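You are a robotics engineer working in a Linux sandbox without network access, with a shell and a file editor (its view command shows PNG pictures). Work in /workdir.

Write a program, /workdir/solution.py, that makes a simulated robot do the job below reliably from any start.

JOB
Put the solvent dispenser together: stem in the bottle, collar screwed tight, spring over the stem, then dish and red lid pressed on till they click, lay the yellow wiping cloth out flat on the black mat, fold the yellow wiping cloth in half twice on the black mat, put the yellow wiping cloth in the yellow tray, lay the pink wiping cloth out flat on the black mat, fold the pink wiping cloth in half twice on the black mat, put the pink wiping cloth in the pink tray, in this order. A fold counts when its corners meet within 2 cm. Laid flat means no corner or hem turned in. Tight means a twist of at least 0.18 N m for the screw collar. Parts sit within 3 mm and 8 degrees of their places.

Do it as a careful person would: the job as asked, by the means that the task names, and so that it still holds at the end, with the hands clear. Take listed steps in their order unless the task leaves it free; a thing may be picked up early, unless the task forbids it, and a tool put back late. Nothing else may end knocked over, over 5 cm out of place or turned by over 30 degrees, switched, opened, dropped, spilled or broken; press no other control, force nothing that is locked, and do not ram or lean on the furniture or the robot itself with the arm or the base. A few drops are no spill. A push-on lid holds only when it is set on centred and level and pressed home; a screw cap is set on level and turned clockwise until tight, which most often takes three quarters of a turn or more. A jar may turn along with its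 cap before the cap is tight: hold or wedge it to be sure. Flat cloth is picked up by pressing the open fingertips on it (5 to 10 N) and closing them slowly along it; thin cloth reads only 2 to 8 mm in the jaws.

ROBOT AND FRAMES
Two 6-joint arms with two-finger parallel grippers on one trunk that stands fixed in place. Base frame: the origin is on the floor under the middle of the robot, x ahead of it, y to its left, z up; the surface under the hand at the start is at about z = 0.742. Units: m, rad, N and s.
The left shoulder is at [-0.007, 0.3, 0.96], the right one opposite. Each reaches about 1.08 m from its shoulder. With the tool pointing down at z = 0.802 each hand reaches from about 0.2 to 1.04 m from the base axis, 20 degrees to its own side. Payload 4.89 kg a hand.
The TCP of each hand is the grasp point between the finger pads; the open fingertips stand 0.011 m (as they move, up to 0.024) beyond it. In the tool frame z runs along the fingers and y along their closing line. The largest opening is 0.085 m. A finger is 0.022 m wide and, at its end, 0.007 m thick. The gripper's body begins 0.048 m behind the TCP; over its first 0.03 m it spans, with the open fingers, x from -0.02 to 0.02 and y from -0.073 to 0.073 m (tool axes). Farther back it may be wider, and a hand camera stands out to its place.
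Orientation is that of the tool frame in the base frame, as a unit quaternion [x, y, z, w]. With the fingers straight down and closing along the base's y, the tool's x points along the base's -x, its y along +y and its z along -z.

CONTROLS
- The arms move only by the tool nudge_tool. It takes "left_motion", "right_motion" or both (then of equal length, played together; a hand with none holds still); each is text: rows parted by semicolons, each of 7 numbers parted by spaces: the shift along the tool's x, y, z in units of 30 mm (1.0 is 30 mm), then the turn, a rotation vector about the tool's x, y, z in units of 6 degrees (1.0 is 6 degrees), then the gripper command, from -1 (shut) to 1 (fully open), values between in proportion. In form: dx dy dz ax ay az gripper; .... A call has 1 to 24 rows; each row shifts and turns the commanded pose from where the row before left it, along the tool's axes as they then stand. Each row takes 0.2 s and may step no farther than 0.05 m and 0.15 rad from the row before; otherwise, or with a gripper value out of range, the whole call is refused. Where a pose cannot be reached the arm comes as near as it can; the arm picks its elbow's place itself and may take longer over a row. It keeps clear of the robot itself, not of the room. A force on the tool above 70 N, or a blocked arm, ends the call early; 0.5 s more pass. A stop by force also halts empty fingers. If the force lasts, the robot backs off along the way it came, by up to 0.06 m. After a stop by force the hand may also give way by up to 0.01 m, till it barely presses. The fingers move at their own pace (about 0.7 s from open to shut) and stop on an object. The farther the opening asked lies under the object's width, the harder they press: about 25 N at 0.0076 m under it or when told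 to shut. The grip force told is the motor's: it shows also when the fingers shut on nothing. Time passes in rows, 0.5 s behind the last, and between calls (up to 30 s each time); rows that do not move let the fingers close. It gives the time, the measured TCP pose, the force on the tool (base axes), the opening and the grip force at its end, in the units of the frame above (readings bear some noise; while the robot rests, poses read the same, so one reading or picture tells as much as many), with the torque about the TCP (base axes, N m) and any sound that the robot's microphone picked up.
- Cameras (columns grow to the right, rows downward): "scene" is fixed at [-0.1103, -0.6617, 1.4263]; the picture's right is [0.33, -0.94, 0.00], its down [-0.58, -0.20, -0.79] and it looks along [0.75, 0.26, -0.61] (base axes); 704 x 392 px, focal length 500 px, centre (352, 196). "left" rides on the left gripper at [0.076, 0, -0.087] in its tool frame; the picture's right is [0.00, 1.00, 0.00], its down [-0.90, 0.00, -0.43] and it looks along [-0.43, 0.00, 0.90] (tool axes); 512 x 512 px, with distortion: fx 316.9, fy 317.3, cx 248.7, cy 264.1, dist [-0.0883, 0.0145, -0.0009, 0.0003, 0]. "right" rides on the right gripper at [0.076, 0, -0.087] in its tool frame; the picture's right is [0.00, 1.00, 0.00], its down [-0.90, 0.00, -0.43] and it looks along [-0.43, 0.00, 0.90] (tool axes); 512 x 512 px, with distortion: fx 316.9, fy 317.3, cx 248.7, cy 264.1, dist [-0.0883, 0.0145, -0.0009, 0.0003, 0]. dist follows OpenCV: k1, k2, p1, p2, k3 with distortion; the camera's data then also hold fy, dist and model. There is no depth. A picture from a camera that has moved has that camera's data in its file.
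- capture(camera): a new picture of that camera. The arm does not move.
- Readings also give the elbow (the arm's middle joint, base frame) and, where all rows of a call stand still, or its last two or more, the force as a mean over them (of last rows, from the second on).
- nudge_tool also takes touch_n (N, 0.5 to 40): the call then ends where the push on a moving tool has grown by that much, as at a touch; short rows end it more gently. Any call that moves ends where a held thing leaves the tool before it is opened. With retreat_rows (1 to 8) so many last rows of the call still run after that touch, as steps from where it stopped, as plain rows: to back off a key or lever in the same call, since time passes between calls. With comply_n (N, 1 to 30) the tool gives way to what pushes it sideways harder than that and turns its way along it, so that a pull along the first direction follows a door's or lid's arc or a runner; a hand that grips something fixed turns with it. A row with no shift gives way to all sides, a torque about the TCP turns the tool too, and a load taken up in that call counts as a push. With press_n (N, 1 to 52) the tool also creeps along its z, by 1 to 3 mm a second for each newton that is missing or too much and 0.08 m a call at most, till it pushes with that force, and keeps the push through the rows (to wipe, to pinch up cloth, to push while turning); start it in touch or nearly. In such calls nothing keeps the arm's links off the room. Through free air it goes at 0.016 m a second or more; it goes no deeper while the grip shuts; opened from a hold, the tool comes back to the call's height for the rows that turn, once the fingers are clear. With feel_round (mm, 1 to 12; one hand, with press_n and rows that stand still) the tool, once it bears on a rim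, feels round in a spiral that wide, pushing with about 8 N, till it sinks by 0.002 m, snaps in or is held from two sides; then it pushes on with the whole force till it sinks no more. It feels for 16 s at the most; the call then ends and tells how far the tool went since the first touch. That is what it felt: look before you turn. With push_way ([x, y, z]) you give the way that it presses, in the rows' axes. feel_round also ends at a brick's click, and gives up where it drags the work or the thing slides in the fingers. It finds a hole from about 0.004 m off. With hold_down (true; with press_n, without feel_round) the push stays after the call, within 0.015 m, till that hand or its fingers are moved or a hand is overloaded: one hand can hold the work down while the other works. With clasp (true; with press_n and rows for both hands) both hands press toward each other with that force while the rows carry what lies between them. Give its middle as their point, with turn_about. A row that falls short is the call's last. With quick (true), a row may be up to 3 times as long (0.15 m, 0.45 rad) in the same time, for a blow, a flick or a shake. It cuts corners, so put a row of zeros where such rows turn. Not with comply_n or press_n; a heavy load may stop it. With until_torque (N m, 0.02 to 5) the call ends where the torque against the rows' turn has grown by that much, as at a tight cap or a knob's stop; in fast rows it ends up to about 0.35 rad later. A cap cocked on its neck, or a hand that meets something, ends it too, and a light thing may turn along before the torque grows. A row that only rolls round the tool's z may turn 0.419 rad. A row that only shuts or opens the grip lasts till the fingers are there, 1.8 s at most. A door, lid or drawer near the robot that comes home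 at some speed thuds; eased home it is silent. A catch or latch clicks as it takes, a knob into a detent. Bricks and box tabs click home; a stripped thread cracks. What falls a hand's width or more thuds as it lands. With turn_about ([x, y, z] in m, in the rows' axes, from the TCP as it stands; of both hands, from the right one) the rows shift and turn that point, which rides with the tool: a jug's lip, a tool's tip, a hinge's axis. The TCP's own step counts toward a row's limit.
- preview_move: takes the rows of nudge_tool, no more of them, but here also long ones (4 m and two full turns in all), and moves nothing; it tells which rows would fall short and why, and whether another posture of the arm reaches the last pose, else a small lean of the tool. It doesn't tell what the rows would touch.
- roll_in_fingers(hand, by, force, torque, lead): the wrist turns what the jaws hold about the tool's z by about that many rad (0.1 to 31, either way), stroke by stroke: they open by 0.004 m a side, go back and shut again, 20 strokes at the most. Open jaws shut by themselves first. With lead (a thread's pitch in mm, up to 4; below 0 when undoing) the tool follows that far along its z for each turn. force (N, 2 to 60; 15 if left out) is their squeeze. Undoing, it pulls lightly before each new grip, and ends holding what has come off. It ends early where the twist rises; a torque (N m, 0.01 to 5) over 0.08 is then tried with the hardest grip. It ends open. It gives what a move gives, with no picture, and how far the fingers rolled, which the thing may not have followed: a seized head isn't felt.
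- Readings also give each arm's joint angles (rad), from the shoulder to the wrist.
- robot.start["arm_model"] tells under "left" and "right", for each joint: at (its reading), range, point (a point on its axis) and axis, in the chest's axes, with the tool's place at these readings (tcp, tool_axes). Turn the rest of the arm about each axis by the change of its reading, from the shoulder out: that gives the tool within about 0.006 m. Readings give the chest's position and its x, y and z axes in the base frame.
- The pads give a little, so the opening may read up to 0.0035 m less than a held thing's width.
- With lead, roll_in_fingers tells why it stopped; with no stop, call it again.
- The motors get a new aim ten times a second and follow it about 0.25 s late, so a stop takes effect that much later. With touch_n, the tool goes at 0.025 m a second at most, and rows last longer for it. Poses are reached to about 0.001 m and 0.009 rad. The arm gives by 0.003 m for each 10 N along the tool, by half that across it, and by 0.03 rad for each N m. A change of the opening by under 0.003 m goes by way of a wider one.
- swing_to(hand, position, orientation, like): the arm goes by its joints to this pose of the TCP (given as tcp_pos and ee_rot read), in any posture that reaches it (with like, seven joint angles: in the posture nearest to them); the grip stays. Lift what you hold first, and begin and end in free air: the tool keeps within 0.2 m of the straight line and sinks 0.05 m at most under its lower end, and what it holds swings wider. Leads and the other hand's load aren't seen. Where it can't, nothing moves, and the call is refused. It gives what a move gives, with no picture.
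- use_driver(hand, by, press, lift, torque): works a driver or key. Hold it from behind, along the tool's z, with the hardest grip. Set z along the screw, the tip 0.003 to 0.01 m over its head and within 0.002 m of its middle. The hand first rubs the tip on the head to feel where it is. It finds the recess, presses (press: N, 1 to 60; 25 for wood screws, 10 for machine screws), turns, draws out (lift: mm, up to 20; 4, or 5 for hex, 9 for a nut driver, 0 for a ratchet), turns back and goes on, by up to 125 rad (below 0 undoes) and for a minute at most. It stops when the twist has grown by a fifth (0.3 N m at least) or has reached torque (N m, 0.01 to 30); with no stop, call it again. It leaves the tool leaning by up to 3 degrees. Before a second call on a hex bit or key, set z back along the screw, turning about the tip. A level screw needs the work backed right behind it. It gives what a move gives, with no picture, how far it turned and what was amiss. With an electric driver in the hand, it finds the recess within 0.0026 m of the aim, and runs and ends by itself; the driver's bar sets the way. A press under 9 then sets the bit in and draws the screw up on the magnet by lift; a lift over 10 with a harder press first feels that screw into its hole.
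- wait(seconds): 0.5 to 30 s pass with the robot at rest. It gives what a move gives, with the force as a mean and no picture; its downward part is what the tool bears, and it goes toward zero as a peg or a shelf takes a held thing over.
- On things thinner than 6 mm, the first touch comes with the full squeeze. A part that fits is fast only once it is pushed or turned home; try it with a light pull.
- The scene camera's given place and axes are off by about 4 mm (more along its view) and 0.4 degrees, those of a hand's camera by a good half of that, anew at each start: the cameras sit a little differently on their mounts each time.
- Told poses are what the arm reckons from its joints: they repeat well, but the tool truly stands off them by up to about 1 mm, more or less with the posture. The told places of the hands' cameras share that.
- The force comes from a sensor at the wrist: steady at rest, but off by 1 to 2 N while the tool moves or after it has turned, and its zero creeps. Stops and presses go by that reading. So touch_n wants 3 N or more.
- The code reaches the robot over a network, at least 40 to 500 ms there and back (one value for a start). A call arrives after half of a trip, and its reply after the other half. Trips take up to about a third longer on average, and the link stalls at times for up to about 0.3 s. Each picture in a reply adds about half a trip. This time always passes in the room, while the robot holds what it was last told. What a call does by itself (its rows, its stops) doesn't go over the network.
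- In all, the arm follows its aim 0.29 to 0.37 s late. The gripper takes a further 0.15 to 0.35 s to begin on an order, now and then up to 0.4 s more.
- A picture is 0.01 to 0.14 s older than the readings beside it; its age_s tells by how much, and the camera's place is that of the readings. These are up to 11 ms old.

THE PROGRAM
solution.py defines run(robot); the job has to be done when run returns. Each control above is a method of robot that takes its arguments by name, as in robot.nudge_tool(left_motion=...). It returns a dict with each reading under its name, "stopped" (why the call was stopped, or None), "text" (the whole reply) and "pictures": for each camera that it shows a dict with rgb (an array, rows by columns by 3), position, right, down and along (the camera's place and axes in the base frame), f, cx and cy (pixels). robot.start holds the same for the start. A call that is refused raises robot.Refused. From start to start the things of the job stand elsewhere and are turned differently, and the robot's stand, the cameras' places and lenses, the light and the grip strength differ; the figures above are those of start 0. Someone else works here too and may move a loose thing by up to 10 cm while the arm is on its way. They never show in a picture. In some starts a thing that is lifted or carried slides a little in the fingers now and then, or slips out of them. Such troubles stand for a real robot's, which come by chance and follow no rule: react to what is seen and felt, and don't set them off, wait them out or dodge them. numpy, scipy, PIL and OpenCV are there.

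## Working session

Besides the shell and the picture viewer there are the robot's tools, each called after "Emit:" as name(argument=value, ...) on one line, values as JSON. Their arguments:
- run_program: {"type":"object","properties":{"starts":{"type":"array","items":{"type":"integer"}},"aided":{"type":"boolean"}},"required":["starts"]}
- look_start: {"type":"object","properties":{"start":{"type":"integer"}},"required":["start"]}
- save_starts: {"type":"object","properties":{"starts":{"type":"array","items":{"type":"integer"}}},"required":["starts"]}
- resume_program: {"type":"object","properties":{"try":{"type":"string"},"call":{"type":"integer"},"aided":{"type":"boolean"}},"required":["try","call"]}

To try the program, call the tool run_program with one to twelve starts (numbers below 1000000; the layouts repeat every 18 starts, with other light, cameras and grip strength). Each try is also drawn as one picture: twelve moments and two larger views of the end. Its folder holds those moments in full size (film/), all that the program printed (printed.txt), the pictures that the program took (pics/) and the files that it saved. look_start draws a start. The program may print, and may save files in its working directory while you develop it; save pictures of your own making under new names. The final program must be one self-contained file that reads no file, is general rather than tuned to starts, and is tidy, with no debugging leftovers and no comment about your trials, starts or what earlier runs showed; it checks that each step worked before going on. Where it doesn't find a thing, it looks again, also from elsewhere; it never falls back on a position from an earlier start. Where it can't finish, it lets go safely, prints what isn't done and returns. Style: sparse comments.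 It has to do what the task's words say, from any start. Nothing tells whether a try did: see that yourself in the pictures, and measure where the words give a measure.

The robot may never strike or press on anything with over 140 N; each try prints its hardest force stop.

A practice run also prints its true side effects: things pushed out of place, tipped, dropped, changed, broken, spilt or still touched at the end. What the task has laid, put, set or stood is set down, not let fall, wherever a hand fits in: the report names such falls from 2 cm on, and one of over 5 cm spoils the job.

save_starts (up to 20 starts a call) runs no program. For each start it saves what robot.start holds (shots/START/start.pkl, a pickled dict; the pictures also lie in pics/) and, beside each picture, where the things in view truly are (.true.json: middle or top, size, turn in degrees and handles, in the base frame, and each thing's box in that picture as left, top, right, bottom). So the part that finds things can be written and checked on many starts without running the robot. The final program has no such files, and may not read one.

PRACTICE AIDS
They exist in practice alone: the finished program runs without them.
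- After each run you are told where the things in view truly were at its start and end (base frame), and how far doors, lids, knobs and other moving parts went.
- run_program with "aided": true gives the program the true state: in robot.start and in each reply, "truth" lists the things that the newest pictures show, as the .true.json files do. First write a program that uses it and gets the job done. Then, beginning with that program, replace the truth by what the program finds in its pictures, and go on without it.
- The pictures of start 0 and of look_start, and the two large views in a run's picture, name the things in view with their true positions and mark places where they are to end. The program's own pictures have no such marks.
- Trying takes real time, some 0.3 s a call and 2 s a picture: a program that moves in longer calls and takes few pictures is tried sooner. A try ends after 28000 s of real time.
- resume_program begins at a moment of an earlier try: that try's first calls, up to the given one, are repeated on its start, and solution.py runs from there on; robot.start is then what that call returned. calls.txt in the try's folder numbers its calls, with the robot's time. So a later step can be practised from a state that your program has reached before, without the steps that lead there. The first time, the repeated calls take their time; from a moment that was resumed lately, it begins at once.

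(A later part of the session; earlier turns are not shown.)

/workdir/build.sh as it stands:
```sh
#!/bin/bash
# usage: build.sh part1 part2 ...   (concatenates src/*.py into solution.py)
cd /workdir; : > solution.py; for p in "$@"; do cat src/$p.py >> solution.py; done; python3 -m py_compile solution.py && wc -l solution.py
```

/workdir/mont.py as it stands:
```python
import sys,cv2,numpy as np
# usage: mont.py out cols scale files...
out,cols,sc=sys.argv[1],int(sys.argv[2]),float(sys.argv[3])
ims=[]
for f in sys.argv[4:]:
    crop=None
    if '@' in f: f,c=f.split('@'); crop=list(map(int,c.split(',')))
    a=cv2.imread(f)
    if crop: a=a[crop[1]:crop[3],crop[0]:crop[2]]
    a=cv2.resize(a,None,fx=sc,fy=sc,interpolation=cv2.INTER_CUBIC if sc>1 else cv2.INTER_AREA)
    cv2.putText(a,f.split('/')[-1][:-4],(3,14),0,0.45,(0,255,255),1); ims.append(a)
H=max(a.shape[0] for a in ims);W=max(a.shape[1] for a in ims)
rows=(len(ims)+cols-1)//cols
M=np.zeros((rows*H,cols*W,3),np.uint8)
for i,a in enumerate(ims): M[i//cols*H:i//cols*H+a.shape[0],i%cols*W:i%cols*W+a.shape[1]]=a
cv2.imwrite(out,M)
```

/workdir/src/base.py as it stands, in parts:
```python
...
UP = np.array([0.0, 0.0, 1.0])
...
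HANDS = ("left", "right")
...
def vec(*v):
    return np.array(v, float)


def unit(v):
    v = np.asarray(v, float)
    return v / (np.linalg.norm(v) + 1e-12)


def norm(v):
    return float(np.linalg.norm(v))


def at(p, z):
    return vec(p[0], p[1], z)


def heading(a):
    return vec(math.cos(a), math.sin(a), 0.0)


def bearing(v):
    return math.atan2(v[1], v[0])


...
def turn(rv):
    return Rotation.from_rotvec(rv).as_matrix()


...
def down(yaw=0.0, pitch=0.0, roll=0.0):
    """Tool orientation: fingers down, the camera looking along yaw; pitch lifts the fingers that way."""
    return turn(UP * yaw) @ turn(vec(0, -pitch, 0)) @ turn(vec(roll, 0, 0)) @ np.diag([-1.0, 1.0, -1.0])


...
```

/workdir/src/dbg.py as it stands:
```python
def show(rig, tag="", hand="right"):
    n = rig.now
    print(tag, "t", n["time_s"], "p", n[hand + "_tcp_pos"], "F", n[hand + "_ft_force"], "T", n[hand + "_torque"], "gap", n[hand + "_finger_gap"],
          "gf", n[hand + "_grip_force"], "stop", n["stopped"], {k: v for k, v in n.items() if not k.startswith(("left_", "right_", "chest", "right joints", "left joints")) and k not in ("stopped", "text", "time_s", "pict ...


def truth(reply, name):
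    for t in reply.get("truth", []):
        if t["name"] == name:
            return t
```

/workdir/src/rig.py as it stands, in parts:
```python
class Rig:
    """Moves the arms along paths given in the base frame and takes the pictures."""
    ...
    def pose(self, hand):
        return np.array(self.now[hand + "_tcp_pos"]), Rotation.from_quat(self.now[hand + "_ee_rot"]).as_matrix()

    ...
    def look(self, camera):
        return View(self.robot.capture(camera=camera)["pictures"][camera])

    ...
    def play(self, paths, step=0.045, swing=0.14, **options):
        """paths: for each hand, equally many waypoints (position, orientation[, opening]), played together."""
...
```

View /workdir/tmp/a.png

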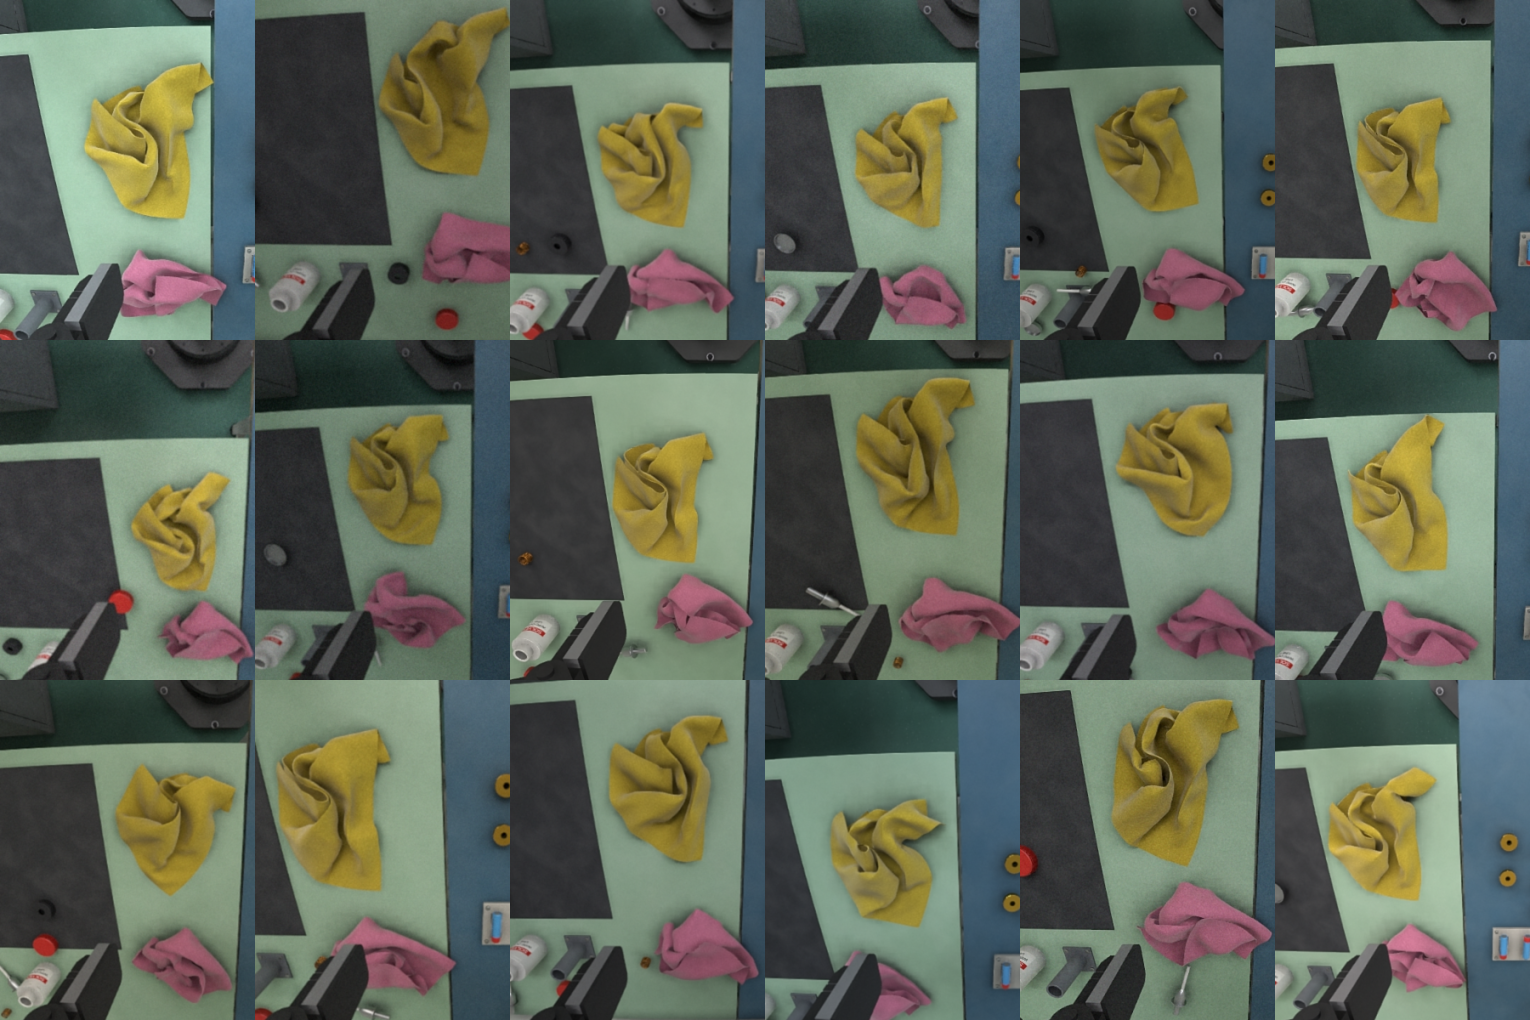

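```bash
cd /workdir; cat > src/x1.py <<'E'


def tr(g, cam, name="yellow wiping cloth"):
    r = g.robot.capture(camera=cam); t = truth(r, name)
    print("TRUTH", t and (t["own_corners"], t["lies_open"], t["top_z"]))
    return t

def near_yaw(y, ref):
    return ref + (y - ref + math.pi / 2) % math.pi - math.pi / 2

def pinch2(g, spots, o=0.05, n=6, f=7):
    g.play({h: [(at(c, 0.84), R, o), (at(c, 0.772), R)] for h, (c, R) in spots.items()})
    try:
        g.play({h: [(at(c, 0.764), R)] + [(at(c, 0.764), R)] * 3 + [(at(c, 0.764), R, x) for x in np.linspace(o, 0, n)] + [(at(c, 0.764), R, 0)] * 2 for h, (c, R) in spots.items()}, press_n=f)
    except g.robot.Refused as e:
        print("refused", e)
        for h, (c, R) in spots.items():
            g.play({h: [(at(c, 0.764), R)] + [(at(c, 0.764), R)] * 3 + [(at(c, 0.764), R, x) for x in np.linspace(o, 0, n)] + [(at(c, 0.764), R, 0)] * 2}, press_n=f)
    for h in spots: show(g, "pinch", h)

def run(robot):
    g = Rig(robot)
    var = int(robot.start["pictures"]["scene"]["f"] * 10) % 2
    t = truth(robot.start, "yellow wiping cloth"); mat = np.array(truth(robot.start, "black mat")["top"])
    cs = np.array(t["own_corners"]); a, b = at(cs[0], 0), at(cs[3], 0)
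    e = unit(b - a); n = vec(e[1], -e[0], 0)
    print("var", var, a, b)
    pa, pb = a + e * 0.022 + n * 0.025, b - e * 0.022 + n * 0.025
    ye = bearing(e)
    # right takes the near corner, left the far one
    g.play({"left": [(at(pb + vec(0, 0.1, 0), 1.0), down(ye))], "right": [(vec(0.45, -0.3, 1.0), down(ye))]})
    Rl, Rr = (down(ye - 0.0), down(ye)) if var == 0 else (down(ye - math.pi / 2), down(ye - math.pi / 2))
    Rl = down(ye - math.pi) if var == 0 else Rl
    pinch2(g, {"left": (pb, Rl), "right": (pa, Rr)})
    g.look("left"); g.look("right")
    mid = (pa + pb) / 2; half = norm(pb - pa) / 2
    def pair(c, ang, half):
        T = turn(UP * (ang - ye))
        return (c + heading(ang) * half, T @ Rl), (c - heading(ang) * half, T @ Rr)
    def go(marks, **k):
        ps = [pair(*m) for m in marks]
        g.play({"left": [p[0] for p in ps], "right": [p[1] for p in ps]}, **k)
        show(g, "L", "left"); show(g, "R")
    go([(at(mid, 1.06), ye, half)])
    cy = mat[1] + 0.10
    go([(at(mid + (vec(mat[0], cy, 0) - mid) * s, 1.06), ye + (math.pi / 2 - ye) * s, half + (0.105 - half) * s) for s in (.25, .5, .75, 1)])
    tr(g, "scene"); g.look("right")
    go([(vec(mat[0] + 0.05, cy, 1.03), math.pi / 2, 0.105), (vec(mat[0] + 0.02, cy, 0.95), math.pi / 2, 0.105), (vec(mat[0] - 0.07, cy, 0.82), math.pi / 2, 0.105), (vec(mat[0] - 0.16, cy, 0.772), math.pi / 2, 0.105)], step=0.025)
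    tr(g, "scene")
    g.play({h: [(*g.pose(h), 0.04)] for h in HANDS})
    g.play({h: [(g.pose(h)[0] + UP * 0.1, g.pose(h)[1])] for h in HANDS})
    g.play({"left": [(vec(0.45, 0.2, 1.05), down())], "right": [(vec(mat[0] + 0.03, cy, 1.05), down(0, -0.15), 0.085)]})
    tr(g, "right")
E
./build.sh base rig dbg x1
```

```text
280 solution.py
```

Emit:
run_program(starts=[0,13,18,31], aided=true)

```text
start 0: the program ran to its end; ended at 22 s after 17 calls; force stops 0; side effects: none; picture: runs/005_start0/film.png
truly, at the start (base frame, m): pump stem middle [0.967, -0.609, 0.751], turned 172.0 degrees; bronze spring middle [0.89, -0.495, 0.748], turned 4.0 degrees; screw collar middle [0.825, -0.502, 0.749], turned 12.0 degrees; steel dish middle [0.868, -0.578, 0.749], turned 90.0 degrees; red dust lid middle [0.947, -0.46, 0.748], turned 152.0 degrees; yellow wiping cloth middle [0.534, -0.106, 0.755], its own corners [[0.466, -0.011, 0.74], [0.477, -0.12, 0.741], [0.483, -0.166, 0.755], [0.662, -0.058, 0.741]], 33% lying open; black mat top [0.6, -0.435, 0.742], turned -90.0 degrees; yellow tray top [0.517, -0.729, 0.744], turned -86.0 degrees; pink wiping cloth middle [0.79, -0.099, 0.758], its own corners [[0.779, -0.095, 0.741], [0.834, -0.173, 0.779], [0.75, -0.104, 0.774], [0.823, -0.014, 0.741]], 25% lying open; pink tray top [0.766, -0.727, 0.744], turned -90.0 degrees; brass thumb nut middle [0.545, 0.067, 0.748], turned -90.0 degrees; mist hood middle [0.545, 0.128, 0.765], turned -90.0 degrees; brass thumb nut middle [0.607, 0.067, 0.748], turned -90.0 degrees; mist hood middle [0.607, 0.128, 0.765], turned -90.0 degrees; mist hood middle [0.545, 0.19, 0.765], turned -90.0 degrees; red link plug middle [0.67, 0.13, 0.752],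 turned -90.0 degrees
truly, at the end (base frame, m): pump stem middle [0.967, -0.609, 0.751], turned 172.0 degrees; bronze spring middle [0.89, -0.495, 0.748], turned 4.0 degrees; screw collar middle [0.825, -0.502, 0.749], turned 12.0 degrees; steel dish middle [0.868, -0.578, 0.749], turned 90.0 degrees; red dust lid middle [0.947, -0.46, 0.748], turned 152.0 degrees; yellow wiping cloth middle [0.534, -0.106, 0.755], its own corners [[0.466, -0.011, 0.74], [0.477, -0.12, 0.741], [0.483, -0.166, 0.755], [0.662, -0.058, 0.741]], 33% lying open; black mat top [0.6, -0.435, 0.742], turned -90.0 degrees; yellow tray top [0.517, -0.729, 0.744], turned -86.0 degrees; pink wiping cloth middle [0.79, -0.099, 0.758], its own corners [[0.779, -0.095, 0.741], [0.834, -0.173, 0.779], [0.75, -0.104, 0.774], [0.823, -0.014, 0.741]], 25% lying open; pink tray top [0.766, -0.727, 0.744], turned -90.0 degrees; mist hood middle [0.545, 0.19, 0.765], turned -90.0 degrees; mist hood middle [0.545, 0.128, 0.765], turned -90.0 degrees; mist hood middle [0.607, 0.19, 0.765], turned -90.0 degrees; mist hood middle [0.607, 0.128, 0.765], turned -90.0 degrees; brass thumb nut middle [0.545, 0.067, 0.748], turned -90.0 degrees; dispenser bottle middle [0.84, -0.435, 0.786], turned -90.0 degrees
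: ''}
pinch t 8.8 p [0.4793, -0.0557, 0.8226] F [-1.4, 0.2, -0.9] T [-0.02, -0.17, 0.01] gap 0.0503 gf 0.1 stop None {'left hand out of reach, approached as far as the arm can': 'row 1 (row 1: joint 6 at its end (1 is at the shoulder); short by 0.029 m and 0.105 rad)', 'the right wrist leant on something, up to 5 N': ''}
L t 10.8 p [0.6361, -0.0639, 0.8552] F [-0.7, 1.7, -4.5] T [-0.09, 0.06, 0.04] gap 0.0 gf 18.2 stop None {'left hand out of reach, approached as far as the arm can': 'row 1 (row 1: joint 6 at its end (1 is at the shoulder); short by 0.034 m and 0.07 rad)', 'right hand out of reach, approached as far as the arm can': 'row 1 (row 1: the arm would meet the other arm; short by 0.037 m and 0.0 rad)'}
R t 10.8 p [0.4795, -0.0557, 0.8254] F [-0.3, -0.3, -0.6] T [0.03, -0.03, 0.01] gap 0.0 gf 20.2 stop None {'left hand out of reach, approached as far as the arm can': 'row 1 (row 1: joint 6 at its end (1 is at the shoulder); short by 0.034 m and 0.07 rad)', 'right hand out of reach, approached as far as the arm can': 'row 1 (row 1: the arm would meet the other arm; short by 0.037 m and 0.0 rad)'}
L t 11.9 p [0.6368, -0.0643, 0.858] F [-0.6, 0.8, -4.3] T [0.04, 0.13, 0.06] gap 0.0 gf 18.2 stop None {'left hand out of reach, approached as far as the arm can': 'row 1 (row 1: joint 6 at its end (1 is at the shoulder); short by 0.032 m and 0.14 rad)'}
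R t 11.9 p [0.4805, -0.0711, 0.8644] F [-1.1, 0.3, -0.4] T [-0.05, -0.14, -0.02] gap 0.0 gf 20.3 stop None {'left hand out of reach, approached as far as the arm can': 'row 1 (row 1: joint 6 at its end (1 is at the shoulder); short by 0.032 m and 0.14 rad)'}
TRUTH ([[0.466, -0.011, 0.74], [0.477, -0.12, 0.741], [0.483, -0.166, 0.755], [0.662, -0.058, 0.741]], 0.33, 0.786)
L t 14.2 p [0.6371, -0.0628, 0.8593] F [-0.4, 1.3, -5.0] T [-0.02, 0.14, 0.05] gap 0.0 gf 18.9 stop None {'left hand out of reach, approached as far as the arm can': 'row 1 (row 1: joint 6 at its end (1 is at the shoulder); short by 0.013 m and 0.122 rad)'}
R t 14.2 p [0.4701, -0.1011, 0.8832] F [-0.1, 0.5, -0.1] T [-0.06, 0.0, -0.02] gap 0.0 gf 19.9 stop None {'left hand out of reach, approached as far as the arm can': 'row 1 (row 1: joint 6 at its end (1 is at the shoulder); short by 0.013 m and 0.122 rad)'}
TRUTH ([[0.466, -0.011, 0.74], [0.477, -0.12, 0.741], [0.483, -0.166, 0.755], [0.662, -0.058, 0.741]], 0.33, 0.786)
TRUTH ([[0.466, -0.011, 0.74], [0.477, -0.12, 0.741], [0.483, -0.166, 0.755], [0.662, -0.058, 0.741]], 0.33, 0.786)

start 13: the program ran to its end; ended at 21 s after 15 calls; force stops 0; side effects: none; picture: runs/005_start13/film.png
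truly, at the start (base frame, m): pump stem middle [0.886, -0.233, 0.751], turned 169.0 degrees; bronze spring middle [0.777, -0.287, 0.748], turned -23.0 degrees; screw collar middle [0.829, -0.593, 0.749], turned -56.0 degrees; steel dish middle [0.874, -0.338, 0.749], turned 174.0 degrees; red dust lid middle [0.926, -0.456, 0.748], turned 153.0 degrees; yellow wiping cloth middle [0.513, -0.213, 0.756], its own corners [[0.465, -0.128, 0.746], [0.452, -0.229, 0.741], [0.46, -0.273, 0.749], [0.643, -0.163, 0.741]], 34% lying open; black mat top [0.55, -0.485, 0.742], turned -90.0 degrees; yellow tray top [0.485, -0.771, 0.744], turned -93.0 degrees; pink wiping cloth middle [0.765, -0.183, 0.762], its own corners [[0.783, -0.186, 0.746], [0.797, -0.268, 0.764], [0.741, -0.188, 0.799], [0.791, -0.073, 0.741]], 27% lying open; pink tray top [0.731, -0.778, 0.744], turned -83.0 degrees; mist hood middle [0.557, 0.078, 0.765], turned -90.0 degrees; brass thumb nut middle [0.557, 0.017, 0.748], turned -90.0 degrees; mist hood middle [0.495, 0.078, 0.765], turned -90.0 degrees; brass thumb nut middle [0.495, 0.017, 0.748], turned -90.0 degrees; red link plug middle [0.62, 0.08, 0.752], turned -90.0 degrees; mist hood middle [0.557, 0.14, 0.765], turned -90.0 degrees
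truly, at the end (base frame, m): pump stem middle [0.886, -0.233, 0.751], turned 169.0 degrees; bronze spring middle [0.777, -0.287, 0.748], turned -23.0 degrees; screw collar middle [0.829, -0.593, 0.749], turned -56.0 degrees; steel dish middle [0.874, -0.338, 0.749], turned 174.0 degrees; red dust lid middle [0.926, -0.456, 0.748], turned 153.0 degrees; yellow wiping cloth middle [0.54, -0.501, 0.758], its own corners [[0.546, -0.518, 0.745], [0.52, -0.414, 0.745], [0.574, -0.526, 0.746], [0.515, -0.417, 0.743]], 26% lying open; black mat top [0.55, -0.485, 0.742], turned -90.0 degrees; yellow tray top [0.485, -0.771, 0.744], turned -93.0 degrees; pink wiping cloth middle [0.765, -0.183, 0.762], its own corners [[0.783, -0.186, 0.746], [0.797, -0.268, 0.764], [0.741, -0.188, 0.799], [0.791, -0.073, 0.741]], 27% lying open; pink tray top [0.731, -0.778, 0.744], turned -83.0 degrees; dispenser bottle middle [0.79, -0.485, 0.786], turned -90.0 degrees; blue battery cell middle [0.7, 0.014, 0.753], turned -90.0 degrees
k or arm so far': '37 N', 'stops so far': 2, 'stopped in row 1 (left hand)': 'the arm was blocked (arm near the other arm); the commanded pose is now the measured one'}
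R t 7.9 p [0.48, -0.1653, 0.7916] F [2.1, 3.1, -2.4] T [-0.42, 0.39, 0.03] gap 0.0264 gf 1.3 stop stopped in row 1 (left hand): the arm was blocked (arm near the other arm); the commanded pose is now the measured one {'left hand out of reach, approached as far as the arm can': 'row 1 (row 1: the arm would meet the other arm; short by 0.031 m and 0.0 rad)', 'hardest press of base, trunk or arm so far': '37 N', 'stops so far': 2, 'stopped in row 1 (left hand)': 'the arm was blocked (arm near the other arm); the commanded pose is now the measured one'}
L t 12.7 p [0.5524, -0.2775, 1.06] F [0.3, 0.0, 0.1] T [-0.01, 0.03, 0.0] gap 0.0 gf 28.2 stop stopped in row 19 (right hand): the held thing left the tool; the commanded pose is now the measured one {'hardest press of base, trunk or arm so far': '37 N', 'stops so far': 2, 'stopped in row 19 (right hand)': 'the held thing left the tool; the commanded pose is now the measured one'}
R t 12.7 p [0.547, -0.4843, 1.0596] F [0.9, -0.6, 0.5] T [0.1, 0.12, 0.01] gap 0.0 gf 32.0 stop stopped in row 19 (right hand): the held thing left the tool; the commanded pose is now the measured one {'hardest press of base, trunk or arm so far': '37 N', 'stops so far': 2, 'stopped in row 19 (right hand)': 'the held thing left the tool; the commanded pose is now the measured one'}
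TRUTH ([[0.546, -0.518, 0.745], [0.52, -0.414, 0.745], [0.574, -0.526, 0.746], [0.515, -0.417, 0.743]], 0.26, 0.791)
L t 14.4 p [0.5597, -0.2764, 1.0539] F [-0.3, 0.0, -0.4] T [-0.01, -0.04, 0.0] gap 0.0 gf 28.8 stop None {'left hand out of reach, approached as far as the arm can': 'row 1 (row 1: joint 3 at its end (1 is at the shoulder); short by 0.01 m and 0.0 rad)', 'hardest press of base, trunk or arm so far': '37 N', 'stops so far': 2}
R t 14.4 p [0.565, -0.4865, 1.0501] F [-0.2, -1.1, 0.2] T [0.14, -0.01, 0.02] gap 0.0 gf 32.2 stop None {'left hand out of reach, approached as far as the arm can': 'row 1 (row 1: joint 3 at its end (1 is at the shoulder); short by 0.01 m and 0.0 rad)', 'hardest press of base, trunk or arm so far': '37 N', 'stops so far': 2}
TRUTH ([[0.546, -0.518, 0.745], [0.52, -0.414, 0.745], [0.574, -0.526, 0.746], [0.515, -0.417, 0.743]], 0.26, 0.791)
TRUTH ([[0.546, -0.518, 0.745], [0.52, -0.414, 0.745], [0.574, -0.526, 0.746], [0.515, -0.417, 0.743]], 0.26, 0.791)

start 18: the program ran to its end; ended at 24 s after 17 calls; force stops 0; side effects: none; picture: runs/005_start18/film.png
truly, at the start (base frame, m): pump stem middle [0.967, -0.609, 0.751], turned 172.0 degrees; bronze spring middle [0.89, -0.495, 0.748], turned 4.0 degrees; screw collar middle [0.825, -0.502, 0.749], turned 12.0 degrees; steel dish middle [0.868, -0.578, 0.749], turned 90.0 degrees; red dust lid middle [0.947, -0.46, 0.748], turned 152.0 degrees; yellow wiping cloth middle [0.534, -0.106, 0.755], its own corners [[0.466, -0.011, 0.74], [0.477, -0.12, 0.741], [0.483, -0.166, 0.755], [0.662, -0.058, 0.741]], 33% lying open; black mat top [0.6, -0.435, 0.742], turned -90.0 degrees; yellow tray top [0.517, -0.729, 0.744], turned -86.0 degrees;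 pink wiping cloth middle [0.79, -0.099, 0.758], its own corners [[0.779, -0.095, 0.741], [0.834, -0.173, 0.779], [0.75, -0.104, 0.774], [0.823, -0.014, 0.741]], 25% lying open; pink tray top [0.766, -0.727, 0.744], turned -90.0 degrees; brass thumb nut middle [0.545, 0.067, 0.748], turned -90.0 degrees; brass thumb nut middle [0.607, 0.067, 0.748], turned -90.0 degrees; yellow tray middle [0.517, -0.729, 0.755], turned -86.0 degrees; mist hood middle [0.545, 0.128, 0.765], turned -90.0 degrees; mist hood middle [0.607, 0.128, 0.765], turned -90.0 degrees; red link plug middle [0.67, 0.13, 0.752], turned -90.0 degrees
truly, at the end (base frame, m): pump stem middle [0.967, -0.609, 0.751], turned 172.0 degrees; bronze spring middle [0.89, -0.495, 0.748], turned 4.0 degrees; screw collar middle [0.825, -0.502, 0.749], turned 12.0 degrees; steel dish middle [0.868, -0.578, 0.749], turned 90.0 degrees; red dust lid middle [0.947, -0.46, 0.748], turned 152.0 degrees; yellow wiping cloth middle [0.534, -0.106, 0.755], its own corners [[0.466, -0.011, 0.74], [0.477, -0.12, 0.741], [0.483, -0.166, 0.755], [0.662, -0.058, 0.741]], 33% lying open; black mat top [0.6, -0.435, 0.742], turned -90.0 degrees; yellow tray top [0.517, -0.729, 0.744], turned -86.0 degrees; pink wiping cloth middle [0.79, -0.099, 0.758], its own corners [[0.779, -0.095, 0.741], [0.834, -0.173, 0.779], [0.75, -0.104, 0.774], [0.823, -0.014, 0.741]], 25% lying open; pink tray top [0.766, -0.727, 0.744], turned -90.0 degrees; mist hood middle [0.545, 0.19, 0.765], turned -90.0 degrees; mist hood middle [0.607, 0.128, 0.765], turned -90.0 degrees; brass thumb nut middle [0.545, 0.067, 0.748], turned -90.0 degrees; dispenser bottle middle [0.84, -0.435, 0.786], turned -90.0 degrees; brass thumb nut middle [0.607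, 0.067, 0.748], turned -90.0 degrees; red link plug middle [0.67, 0.13, 0.752], turned -90.0 degrees
1 (row 1: the arm would meet the other arm; short by 0.038 m and 0.0 rad)', 'the right wrist leant on something, up to 4 N': ''}
R t 11.6 p [0.4786, -0.058, 0.8249] F [0.3, 0.4, 0.0] T [-0.05, 0.02, 0.02] gap 0.0 gf 28.5 stop None {'left hand out of reach, approached as far as the arm can': 'row 1 (row 1: joint 6 at its end (1 is at the shoulder); short by 0.035 m and 0.07 rad)', 'right hand out of reach, approached as far as the arm can': 'row 1 (row 1: the arm would meet the other arm; short by 0.038 m and 0.0 rad)', 'the right wrist leant on something, up to 4 N': ''}
L t 12.3 p [0.6356, -0.0645, 0.8539] F [1.0, -3.0, 2.9] T [0.33, 0.11, -0.24] gap 0.0 gf 20.6 stop stopped in row 1 (left hand): the arm was blocked (arm near the other arm); the commanded pose is now the measured one {'left hand out of reach, approached as far as the arm can': 'row 1 (row 1: joint 6 at its end (1 is at the shoulder); short by 0.033 m and 0.14 rad)', 'stops so far': 1, 'stopped in row 1 (left hand)': 'the arm was blocked (arm near the other arm); the commanded pose is now the measured one'}
R t 12.3 p [0.4786, -0.058, 0.8249] F [0.5, 0.2, 0.0] T [-0.04, 0.05, 0.01] gap 0.0 gf 27.8 stop stopped in row 1 (left hand): the arm was blocked (arm near the other arm); the commanded pose is now the measured one {'left hand out of reach, approached as far as the arm can': 'row 1 (row 1: joint 6 at its end (1 is at the shoulder); short by 0.033 m and 0.14 rad)', 'stops so far': 1, 'stopped in row 1 (left hand)': 'the arm was blocked (arm near the other arm); the commanded pose is now the measured one'}
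TRUTH ([[0.466, -0.011, 0.74], [0.477, -0.12, 0.741], [0.483, -0.166, 0.755], [0.662, -0.058, 0.741]], 0.33, 0.786)
L t 15.1 p [0.636, -0.0628, 0.8558] F [1.2, -3.0, 3.2] T [0.34, 0.13, -0.23] gap 0.0 gf 20.2 stop None {'left hand out of reach, approached as far as the arm can': 'row 1 (row 1: joint 6 at its end (1 is at the shoulder); short by 0.011 m and 0.105 rad)', 'stops so far': 1}
R t 15.1 p [0.4668, -0.0859, 0.846] F [1.2, 0.1, 0.1] T [-0.02, 0.18, -0.02] gap 0.0 gf 27.8 stop None {'left hand out of reach, approached as far as the arm can': 'row 1 (row 1: joint 6 at its end (1 is at the shoulder); short by 0.011 m and 0.105 rad)', 'stops so far': 1}
TRUTH ([[0.466, -0.011, 0.74], [0.477, -0.12, 0.741], [0.483, -0.166, 0.755], [0.662, -0.058, 0.741]], 0.33, 0.786)
TRUTH ([[0.466, -0.011, 0.74], [0.477, -0.12, 0.741], [0.483, -0.166, 0.755], [0.662, -0.058, 0.741]], 0.33, 0.786)

start 31: the program ran to its end; ended at 23 s after 15 calls; force stops 0; side effects: none; picture: runs/005_start31/film.png
truly, at the start (base frame, m): pump stem middle [0.886, -0.233, 0.751], turned 169.0 degrees; screw collar middle [0.829, -0.593, 0.749], turned -56.0 degrees; steel dish middle [0.874, -0.338, 0.749], turned 174.0 degrees; red dust lid middle [0.926, -0.456, 0.748], turned 153.0 degrees; yellow wiping cloth middle [0.513, -0.213, 0.756], its own corners [[0.465, -0.128, 0.746], [0.452, -0.229, 0.741], [0.46, -0.273, 0.749], [0.643, -0.163, 0.741]], 34% lying open; black mat top [0.55, -0.485, 0.742], turned -90.0 degrees; yellow tray top [0.485, -0.771, 0.744], turned -93.0 degrees; pink wiping cloth middle [0.765, -0.183, 0.762], its own corners [[0.783, -0.186, 0.746], [0.797, -0.268, 0.764], [0.741, -0.188, 0.799], [0.791, -0.073, 0.741]], 27%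 lying open; pink tray top [0.731, -0.778, 0.744], turned -83.0 degrees; brass thumb nut middle [0.557, 0.017, 0.748], turned -90.0 degrees; mist hood middle [0.557, 0.078, 0.765], turned -90.0 degrees; brass thumb nut middle [0.495, 0.017, 0.748], turned -90.0 degrees; mist hood middle [0.495, 0.078, 0.765], turned -90.0 degrees; yellow tray middle [0.485, -0.771, 0.755], turned -93.0 degrees; red link plug middle [0.62, 0.08, 0.752], turned -90.0 degrees; blue battery cell middle [0.7, 0.014, 0.753], turned -90.0 degrees
truly, at the end (base frame, m): pump stem middle [0.886, -0.233, 0.751], turned 169.0 degrees; bronze spring middle [0.777, -0.287, 0.748], turned -23.0 degrees; screw collar middle [0.829, -0.593, 0.749], turned -56.0 degrees; steel dish middle [0.874, -0.338, 0.749], turned 174.0 degrees; red dust lid middle [0.926, -0.456, 0.748], turned 153.0 degrees; yellow wiping cloth middle [0.513, -0.213, 0.756], its own corners [[0.465, -0.128, 0.746], [0.452, -0.229, 0.741], [0.46, -0.273, 0.749], [0.643, -0.163, 0.741]], 34% lying open; black mat top [0.55, -0.485, 0.742], turned -90.0 degrees; yellow tray top [0.485, -0.771, 0.744], turned -93.0 degrees; pink wiping cloth middle [0.765, -0.183, 0.762], its own corners [[0.783, -0.186, 0.746], [0.797, -0.268, 0.764], [0.741, -0.188, 0.799], [0.791, -0.073, 0.741]], 27% lying open; pink tray top [0.731, -0.778, 0.744], turned -83.0 degrees; dispenser bottle middle [0.79, -0.485, 0.786], turned -90.0 degrees; brass thumb nut middle [0.495, 0.017, 0.748], turned -90.0 degrees; brass thumb nut middle [0.557, 0.017, 0.748], turned -90.0 degrees; blue battery cell middle [0.7, 0.014, 0.753], turned -90.0 degrees
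d pose is now the measured one {'the right wrist leant on something, up to 64 N': '', 'hardest press of base, trunk or arm so far': '50 N', 'stops so far': 1, 'stopped in row 4 (right hand)': 'the arm was blocked (hand on the other arm); the commanded pose is now the measured one'}
L t 9.1 p [0.6228, -0.1732, 0.8163] F [-3.2, 5.2, -2.6] T [-0.75, -0.51, 0.0] gap 0.0 gf 15.7 stop None {'left hand out of reach, approached as far as the arm can': 'row 1 (row 1: the arm would meet the other arm; short by 0.026 m and 0.017 rad)', 'the right wrist leant on something, up to 10 N': '', 'hardest press of base, trunk or arm so far': '50 N', 'stops so far': 1}
R t 9.1 p [0.4812, -0.1641, 0.8415] F [0.0, 0.7, 0.0] T [-0.01, -0.01, -0.17] gap 0.0 gf 10.9 stop None {'left hand out of reach, approached as far as the arm can': 'row 1 (row 1: the arm would meet the other arm; short by 0.026 m and 0.017 rad)', 'the right wrist leant on something, up to 10 N': '', 'hardest press of base, trunk or arm so far': '50 N', 'stops so far': 1}
L t 13.8 p [0.5487, -0.2803, 1.0599] F [0.3, 0.2, -0.1] T [-0.03, 0.03, 0.0] gap 0.0 gf 15.8 stop None {'the right wrist leant on something, up to 5 N': '', 'hardest press of base, trunk or arm so far': '50 N', 'stops so far': 1}
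R t 13.8 p [0.5493, -0.491, 1.0599] F [-0.2, 0.2, 0.3] T [-0.03, -0.02, 0.0] gap 0.0 gf 11.1 stop None {'the right wrist leant on something, up to 5 N': '', 'hardest press of base, trunk or arm so far': '50 N', 'stops so far': 1}
TRUTH ([[0.465, -0.128, 0.746], [0.452, -0.229, 0.741], [0.46, -0.273, 0.749], [0.643, -0.163, 0.741]], 0.34, 0.793)
L t 15.7 p [0.5559, -0.2789, 1.0551] F [0.6, -0.1, 0.2] T [0.02, 0.08, 0.0] gap 0.0 gf 15.8 stop None {'left hand out of reach, approached as far as the arm can': 'row 1 (row 1: joint 3 at its end (1 is at the shoulder); short by 0.011 m and 0.0 rad)', 'hardest press of base, trunk or arm so far': '50 N', 'stops so far': 1}
R t 15.7 p [0.5656, -0.4893, 1.0497] F [-0.5, -0.2, 0.5] T [0.03, -0.07, -0.01] gap 0.0 gf 11.1 stop None {'left hand out of reach, approached as far as the arm can': 'row 1 (row 1: joint 3 at its end (1 is at the shoulder); short by 0.011 m and 0.0 rad)', 'hardest press of base, trunk or arm so far': '50 N', 'stops so far': 1}
TRUTH ([[0.465, -0.128, 0.746], [0.452, -0.229, 0.741], [0.46, -0.273, 0.749], [0.643, -0.163, 0.741]], 0.34, 0.793)
TRUTH ([[0.465, -0.128, 0.746], [0.452, -0.229, 0.741], [0.46, -0.273, 0.749], [0.643, -0.163, 0.741]], 0.34, 0.793)
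```

```bash
cd /workdir; ls -ld --full-time runs/*; for R in $(ls -d runs/* | tail -4); do echo $R; cut -c1-170 $R/printed.txt; done;  python3 mont.py tmp/a.png 6 0.45 $(for R in $(ls -d runs/* | tail -4); do ls $R/pics/*.png | tail -n +4; done)
```

```text
drwxr-xr-x 4 agent agent 4096 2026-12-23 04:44:43.875027718 +0000 runs/002_start0
drwxr-xr-x 4 agent agent 4096 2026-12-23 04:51:13.923041974 +0000 runs/003_start0
drwxr-xr-x 4 agent agent 4096 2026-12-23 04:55:09.471050583 +0000 runs/004_start0
drwxr-xr-x 4 agent agent 4096 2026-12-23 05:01:22.567064220 +0000 runs/005_start0
drwxr-xr-x 4 agent agent 4096 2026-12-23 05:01:38.299064795 +0000 runs/005_start13
drwxr-xr-x 4 agent agent 4096 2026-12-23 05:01:24.455064289 +0000 runs/005_start18
drwxr-xr-x 4 agent agent 4096 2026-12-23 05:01:23.671064260 +0000 runs/005_start31
runs/005_start0
var 0 [ 0.466 -0.011  0.   ] [ 0.662 -0.058  0.   ]
pinch t 8.8 p [0.6361, -0.064, 0.8551] F [-0.6, 0.7, -4.1] T [0.08, 0.07, 0.03] gap 0.0503 gf 0.1 stop None {'left hand out of reach, approached as far as the arm can': '
pinch t 8.8 p [0.4793, -0.0557, 0.8226] F [-1.4, 0.2, -0.9] T [-0.02, -0.17, 0.01] gap 0.0503 gf 0.1 stop None {'left hand out of reach, approached as far as the arm can'
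L t 10.8 p [0.6361, -0.0639, 0.8552] F [-0.7, 1.7, -4.5] T [-0.09, 0.06, 0.04] gap 0.0 gf 18.2 stop None {'left hand out of reach, approached as far as the arm can': 'row
R t 10.8 p [0.4795, -0.0557, 0.8254] F [-0.3, -0.3, -0.6] T [0.03, -0.03, 0.01] gap 0.0 gf 20.2 stop None {'left hand out of reach, approached as far as the arm can': 'ro
L t 11.9 p [0.6368, -0.0643, 0.858] F [-0.6, 0.8, -4.3] T [0.04, 0.13, 0.06] gap 0.0 gf 18.2 stop None {'left hand out of reach, approached as far as the arm can': 'row 1
R t 11.9 p [0.4805, -0.0711, 0.8644] F [-1.1, 0.3, -0.4] T [-0.05, -0.14, -0.02] gap 0.0 gf 20.3 stop None {'left hand out of reach, approached as far as the arm can': 'r
TRUTH ([[0.466, -0.011, 0.74], [0.477, -0.12, 0.741], [0.483, -0.166, 0.755], [0.662, -0.058, 0.741]], 0.33, 0.786)
L t 14.2 p [0.6371, -0.0628, 0.8593] F [-0.4, 1.3, -5.0] T [-0.02, 0.14, 0.05] gap 0.0 gf 18.9 stop None {'left hand out of reach, approached as far as the arm can': 'row
R t 14.2 p [0.4701, -0.1011, 0.8832] F [-0.1, 0.5, -0.1] T [-0.06, 0.0, -0.02] gap 0.0 gf 19.9 stop None {'left hand out of reach, approached as far as the arm can': 'row
TRUTH ([[0.466, -0.011, 0.74], [0.477, -0.12, 0.741], [0.483, -0.166, 0.755], [0.662, -0.058, 0.741]], 0.33, 0.786)
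TRUTH ([[0.466, -0.011, 0.74], [0.477, -0.12, 0.741], [0.483, -0.166, 0.755], [0.662, -0.058, 0.741]], 0.33, 0.786)
runs/005_start13
var 1 [ 0.465 -0.128  0.   ] [ 0.643 -0.163  0.   ]
pinch t 6.5 p [0.6208, -0.1752, 0.7924] F [-3.7, -1.8, -6.6] T [0.24, -0.46, -0.03] gap 0.0503 gf 0.1 stop stopped in row 4 (right hand): the arm was blocked; the command
pinch t 6.5 p [0.4796, -0.1649, 0.792] F [1.9, 2.8, -1.5] T [-0.38, 0.4, 0.03] gap 0.0503 gf 0.1 stop stopped in row 4 (right hand): the arm was blocked; the commanded po
L t 7.9 p [0.6219, -0.1748, 0.7925] F [-3.8, -1.4, -6.2] T [0.18, -0.48, -0.02] gap 0.0236 gf 1.7 stop stopped in row 1 (left hand): the arm was blocked (arm near the oth
R t 7.9 p [0.48, -0.1653, 0.7916] F [2.1, 3.1, -2.4] T [-0.42, 0.39, 0.03] gap 0.0264 gf 1.3 stop stopped in row 1 (left hand): the arm was blocked (arm near the other ar
L t 12.7 p [0.5524, -0.2775, 1.06] F [0.3, 0.0, 0.1] T [-0.01, 0.03, 0.0] gap 0.0 gf 28.2 stop stopped in row 19 (right hand): the held thing left the tool; the commanded
R t 12.7 p [0.547, -0.4843, 1.0596] F [0.9, -0.6, 0.5] T [0.1, 0.12, 0.01] gap 0.0 gf 32.0 stop stopped in row 19 (right hand): the held thing left the tool; the commande
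TRUTH ([[0.546, -0.518, 0.745], [0.52, -0.414, 0.745], [0.574, -0.526, 0.746], [0.515, -0.417, 0.743]], 0.26, 0.791)
L t 14.4 p [0.5597, -0.2764, 1.0539] F [-0.3, 0.0, -0.4] T [-0.01, -0.04, 0.0] gap 0.0 gf 28.8 stop None {'left hand out of reach, approached as far as the arm can': 'row
R t 14.4 p [0.565, -0.4865, 1.0501] F [-0.2, -1.1, 0.2] T [0.14, -0.01, 0.02] gap 0.0 gf 32.2 stop None {'left hand out of reach, approached as far as the arm can': 'row 
TRUTH ([[0.546, -0.518, 0.745], [0.52, -0.414, 0.745], [0.574, -0.526, 0.746], [0.515, -0.417, 0.743]], 0.26, 0.791)
TRUTH ([[0.546, -0.518, 0.745], [0.52, -0.414, 0.745], [0.574, -0.526, 0.746], [0.515, -0.417, 0.743]], 0.26, 0.791)
runs/005_start18
var 0 [ 0.466 -0.011  0.   ] [ 0.662 -0.058  0.   ]
pinch t 9.2 p [0.6358, -0.0644, 0.8535] F [2.0, -2.1, 2.9] T [0.22, 0.21, -0.23] gap 0.0504 gf 0.2 stop None {'left hand out of reach, approached as far as the arm can': 
pinch t 9.2 p [0.4787, -0.0577, 0.8234] F [0.6, 0.3, 1.2] T [-0.03, 0.02, 0.02] gap 0.0504 gf 0.1 stop None {'left hand out of reach, approached as far as the arm can': '
L t 11.6 p [0.6356, -0.0644, 0.8539] F [1.1, -2.7, 3.0] T [0.29, 0.11, -0.23] gap 0.0 gf 20.5 stop None {'left hand out of reach, approached as far as the arm can': 'row 
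R t 11.6 p [0.4786, -0.058, 0.8249] F [0.3, 0.4, 0.0] T [-0.05, 0.02, 0.02] gap 0.0 gf 28.5 stop None {'left hand out of reach, approached as far as the arm can': 'row 1 
L t 12.3 p [0.6356, -0.0645, 0.8539] F [1.0, -3.0, 2.9] T [0.33, 0.11, -0.24] gap 0.0 gf 20.6 stop stopped in row 1 (left hand): the arm was blocked (arm near the other a
R t 12.3 p [0.4786, -0.058, 0.8249] F [0.5, 0.2, 0.0] T [-0.04, 0.05, 0.01] gap 0.0 gf 27.8 stop stopped in row 1 (left hand): the arm was blocked (arm near the other arm
TRUTH ([[0.466, -0.011, 0.74], [0.477, -0.12, 0.741], [0.483, -0.166, 0.755], [0.662, -0.058, 0.741]], 0.33, 0.786)
L t 15.1 p [0.636, -0.0628, 0.8558] F [1.2, -3.0, 3.2] T [0.34, 0.13, -0.23] gap 0.0 gf 20.2 stop None {'left hand out of reach, approached as far as the arm can': 'row 1
R t 15.1 p [0.4668, -0.0859, 0.846] F [1.2, 0.1, 0.1] T [-0.02, 0.18, -0.02] gap 0.0 gf 27.8 stop None {'left hand out of reach, approached as far as the arm can': 'row 1
TRUTH ([[0.466, -0.011, 0.74], [0.477, -0.12, 0.741], [0.483, -0.166, 0.755], [0.662, -0.058, 0.741]], 0.33, 0.786)
TRUTH ([[0.466, -0.011, 0.74], [0.477, -0.12, 0.741], [0.483, -0.166, 0.755], [0.662, -0.058, 0.741]], 0.33, 0.786)
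runs/005_start31
var 1 [ 0.465 -0.128  0.   ] [ 0.643 -0.163  0.   ]
pinch t 6.7 p [0.6222, -0.1725, 0.7994] F [-3.5, 5.3, -2.0] T [-0.76, -0.53, -0.01] gap 0.0504 gf 0.0 stop stopped in row 4 (right hand): the arm was blocked (hand on the
pinch t 6.7 p [0.4807, -0.1663, 0.7978] F [-0.4, 0.7, 1.0] T [-0.01, -0.03, -0.18] gap 0.0501 gf 0.2 stop stopped in row 4 (right hand): the arm was blocked (hand on the 
L t 9.1 p [0.6228, -0.1732, 0.8163] F [-3.2, 5.2, -2.6] T [-0.75, -0.51, 0.0] gap 0.0 gf 15.7 stop None {'left hand out of reach, approached as far as the arm can': 'row 
R t 9.1 p [0.4812, -0.1641, 0.8415] F [0.0, 0.7, 0.0] T [-0.01, -0.01, -0.17] gap 0.0 gf 10.9 stop None {'left hand out of reach, approached as far as the arm can': 'row 
L t 13.8 p [0.5487, -0.2803, 1.0599] F [0.3, 0.2, -0.1] T [-0.03, 0.03, 0.0] gap 0.0 gf 15.8 stop None {'the right wrist leant on something, up to 5 N': '', 'hardest pres
R t 13.8 p [0.5493, -0.491, 1.0599] F [-0.2, 0.2, 0.3] T [-0.03, -0.02, 0.0] gap 0.0 gf 11.1 stop None {'the right wrist leant on something, up to 5 N': '', 'hardest pres
TRUTH ([[0.465, -0.128, 0.746], [0.452, -0.229, 0.741], [0.46, -0.273, 0.749], [0.643, -0.163, 0.741]], 0.34, 0.793)
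L t 15.7 p [0.5559, -0.2789, 1.0551] F [0.6, -0.1, 0.2] T [0.02, 0.08, 0.0] gap 0.0 gf 15.8 stop None {'left hand out of reach, approached as far as the arm can': 'row 1 
R t 15.7 p [0.5656, -0.4893, 1.0497] F [-0.5, -0.2, 0.5] T [0.03, -0.07, -0.01] gap 0.0 gf 11.1 stop None {'left hand out of reach, approached as far as the arm can': 'ro
TRUTH ([[0.465, -0.128, 0.746], [0.452, -0.229, 0.741], [0.46, -0.273, 0.749], [0.643, -0.163, 0.741]], 0.34, 0.793)
TRUTH ([[0.465, -0.128, 0.746], [0.452, -0.229, 0.741], [0.46, -0.273, 0.749], [0.643, -0.163, 0.741]], 0.34, 0.793)
```

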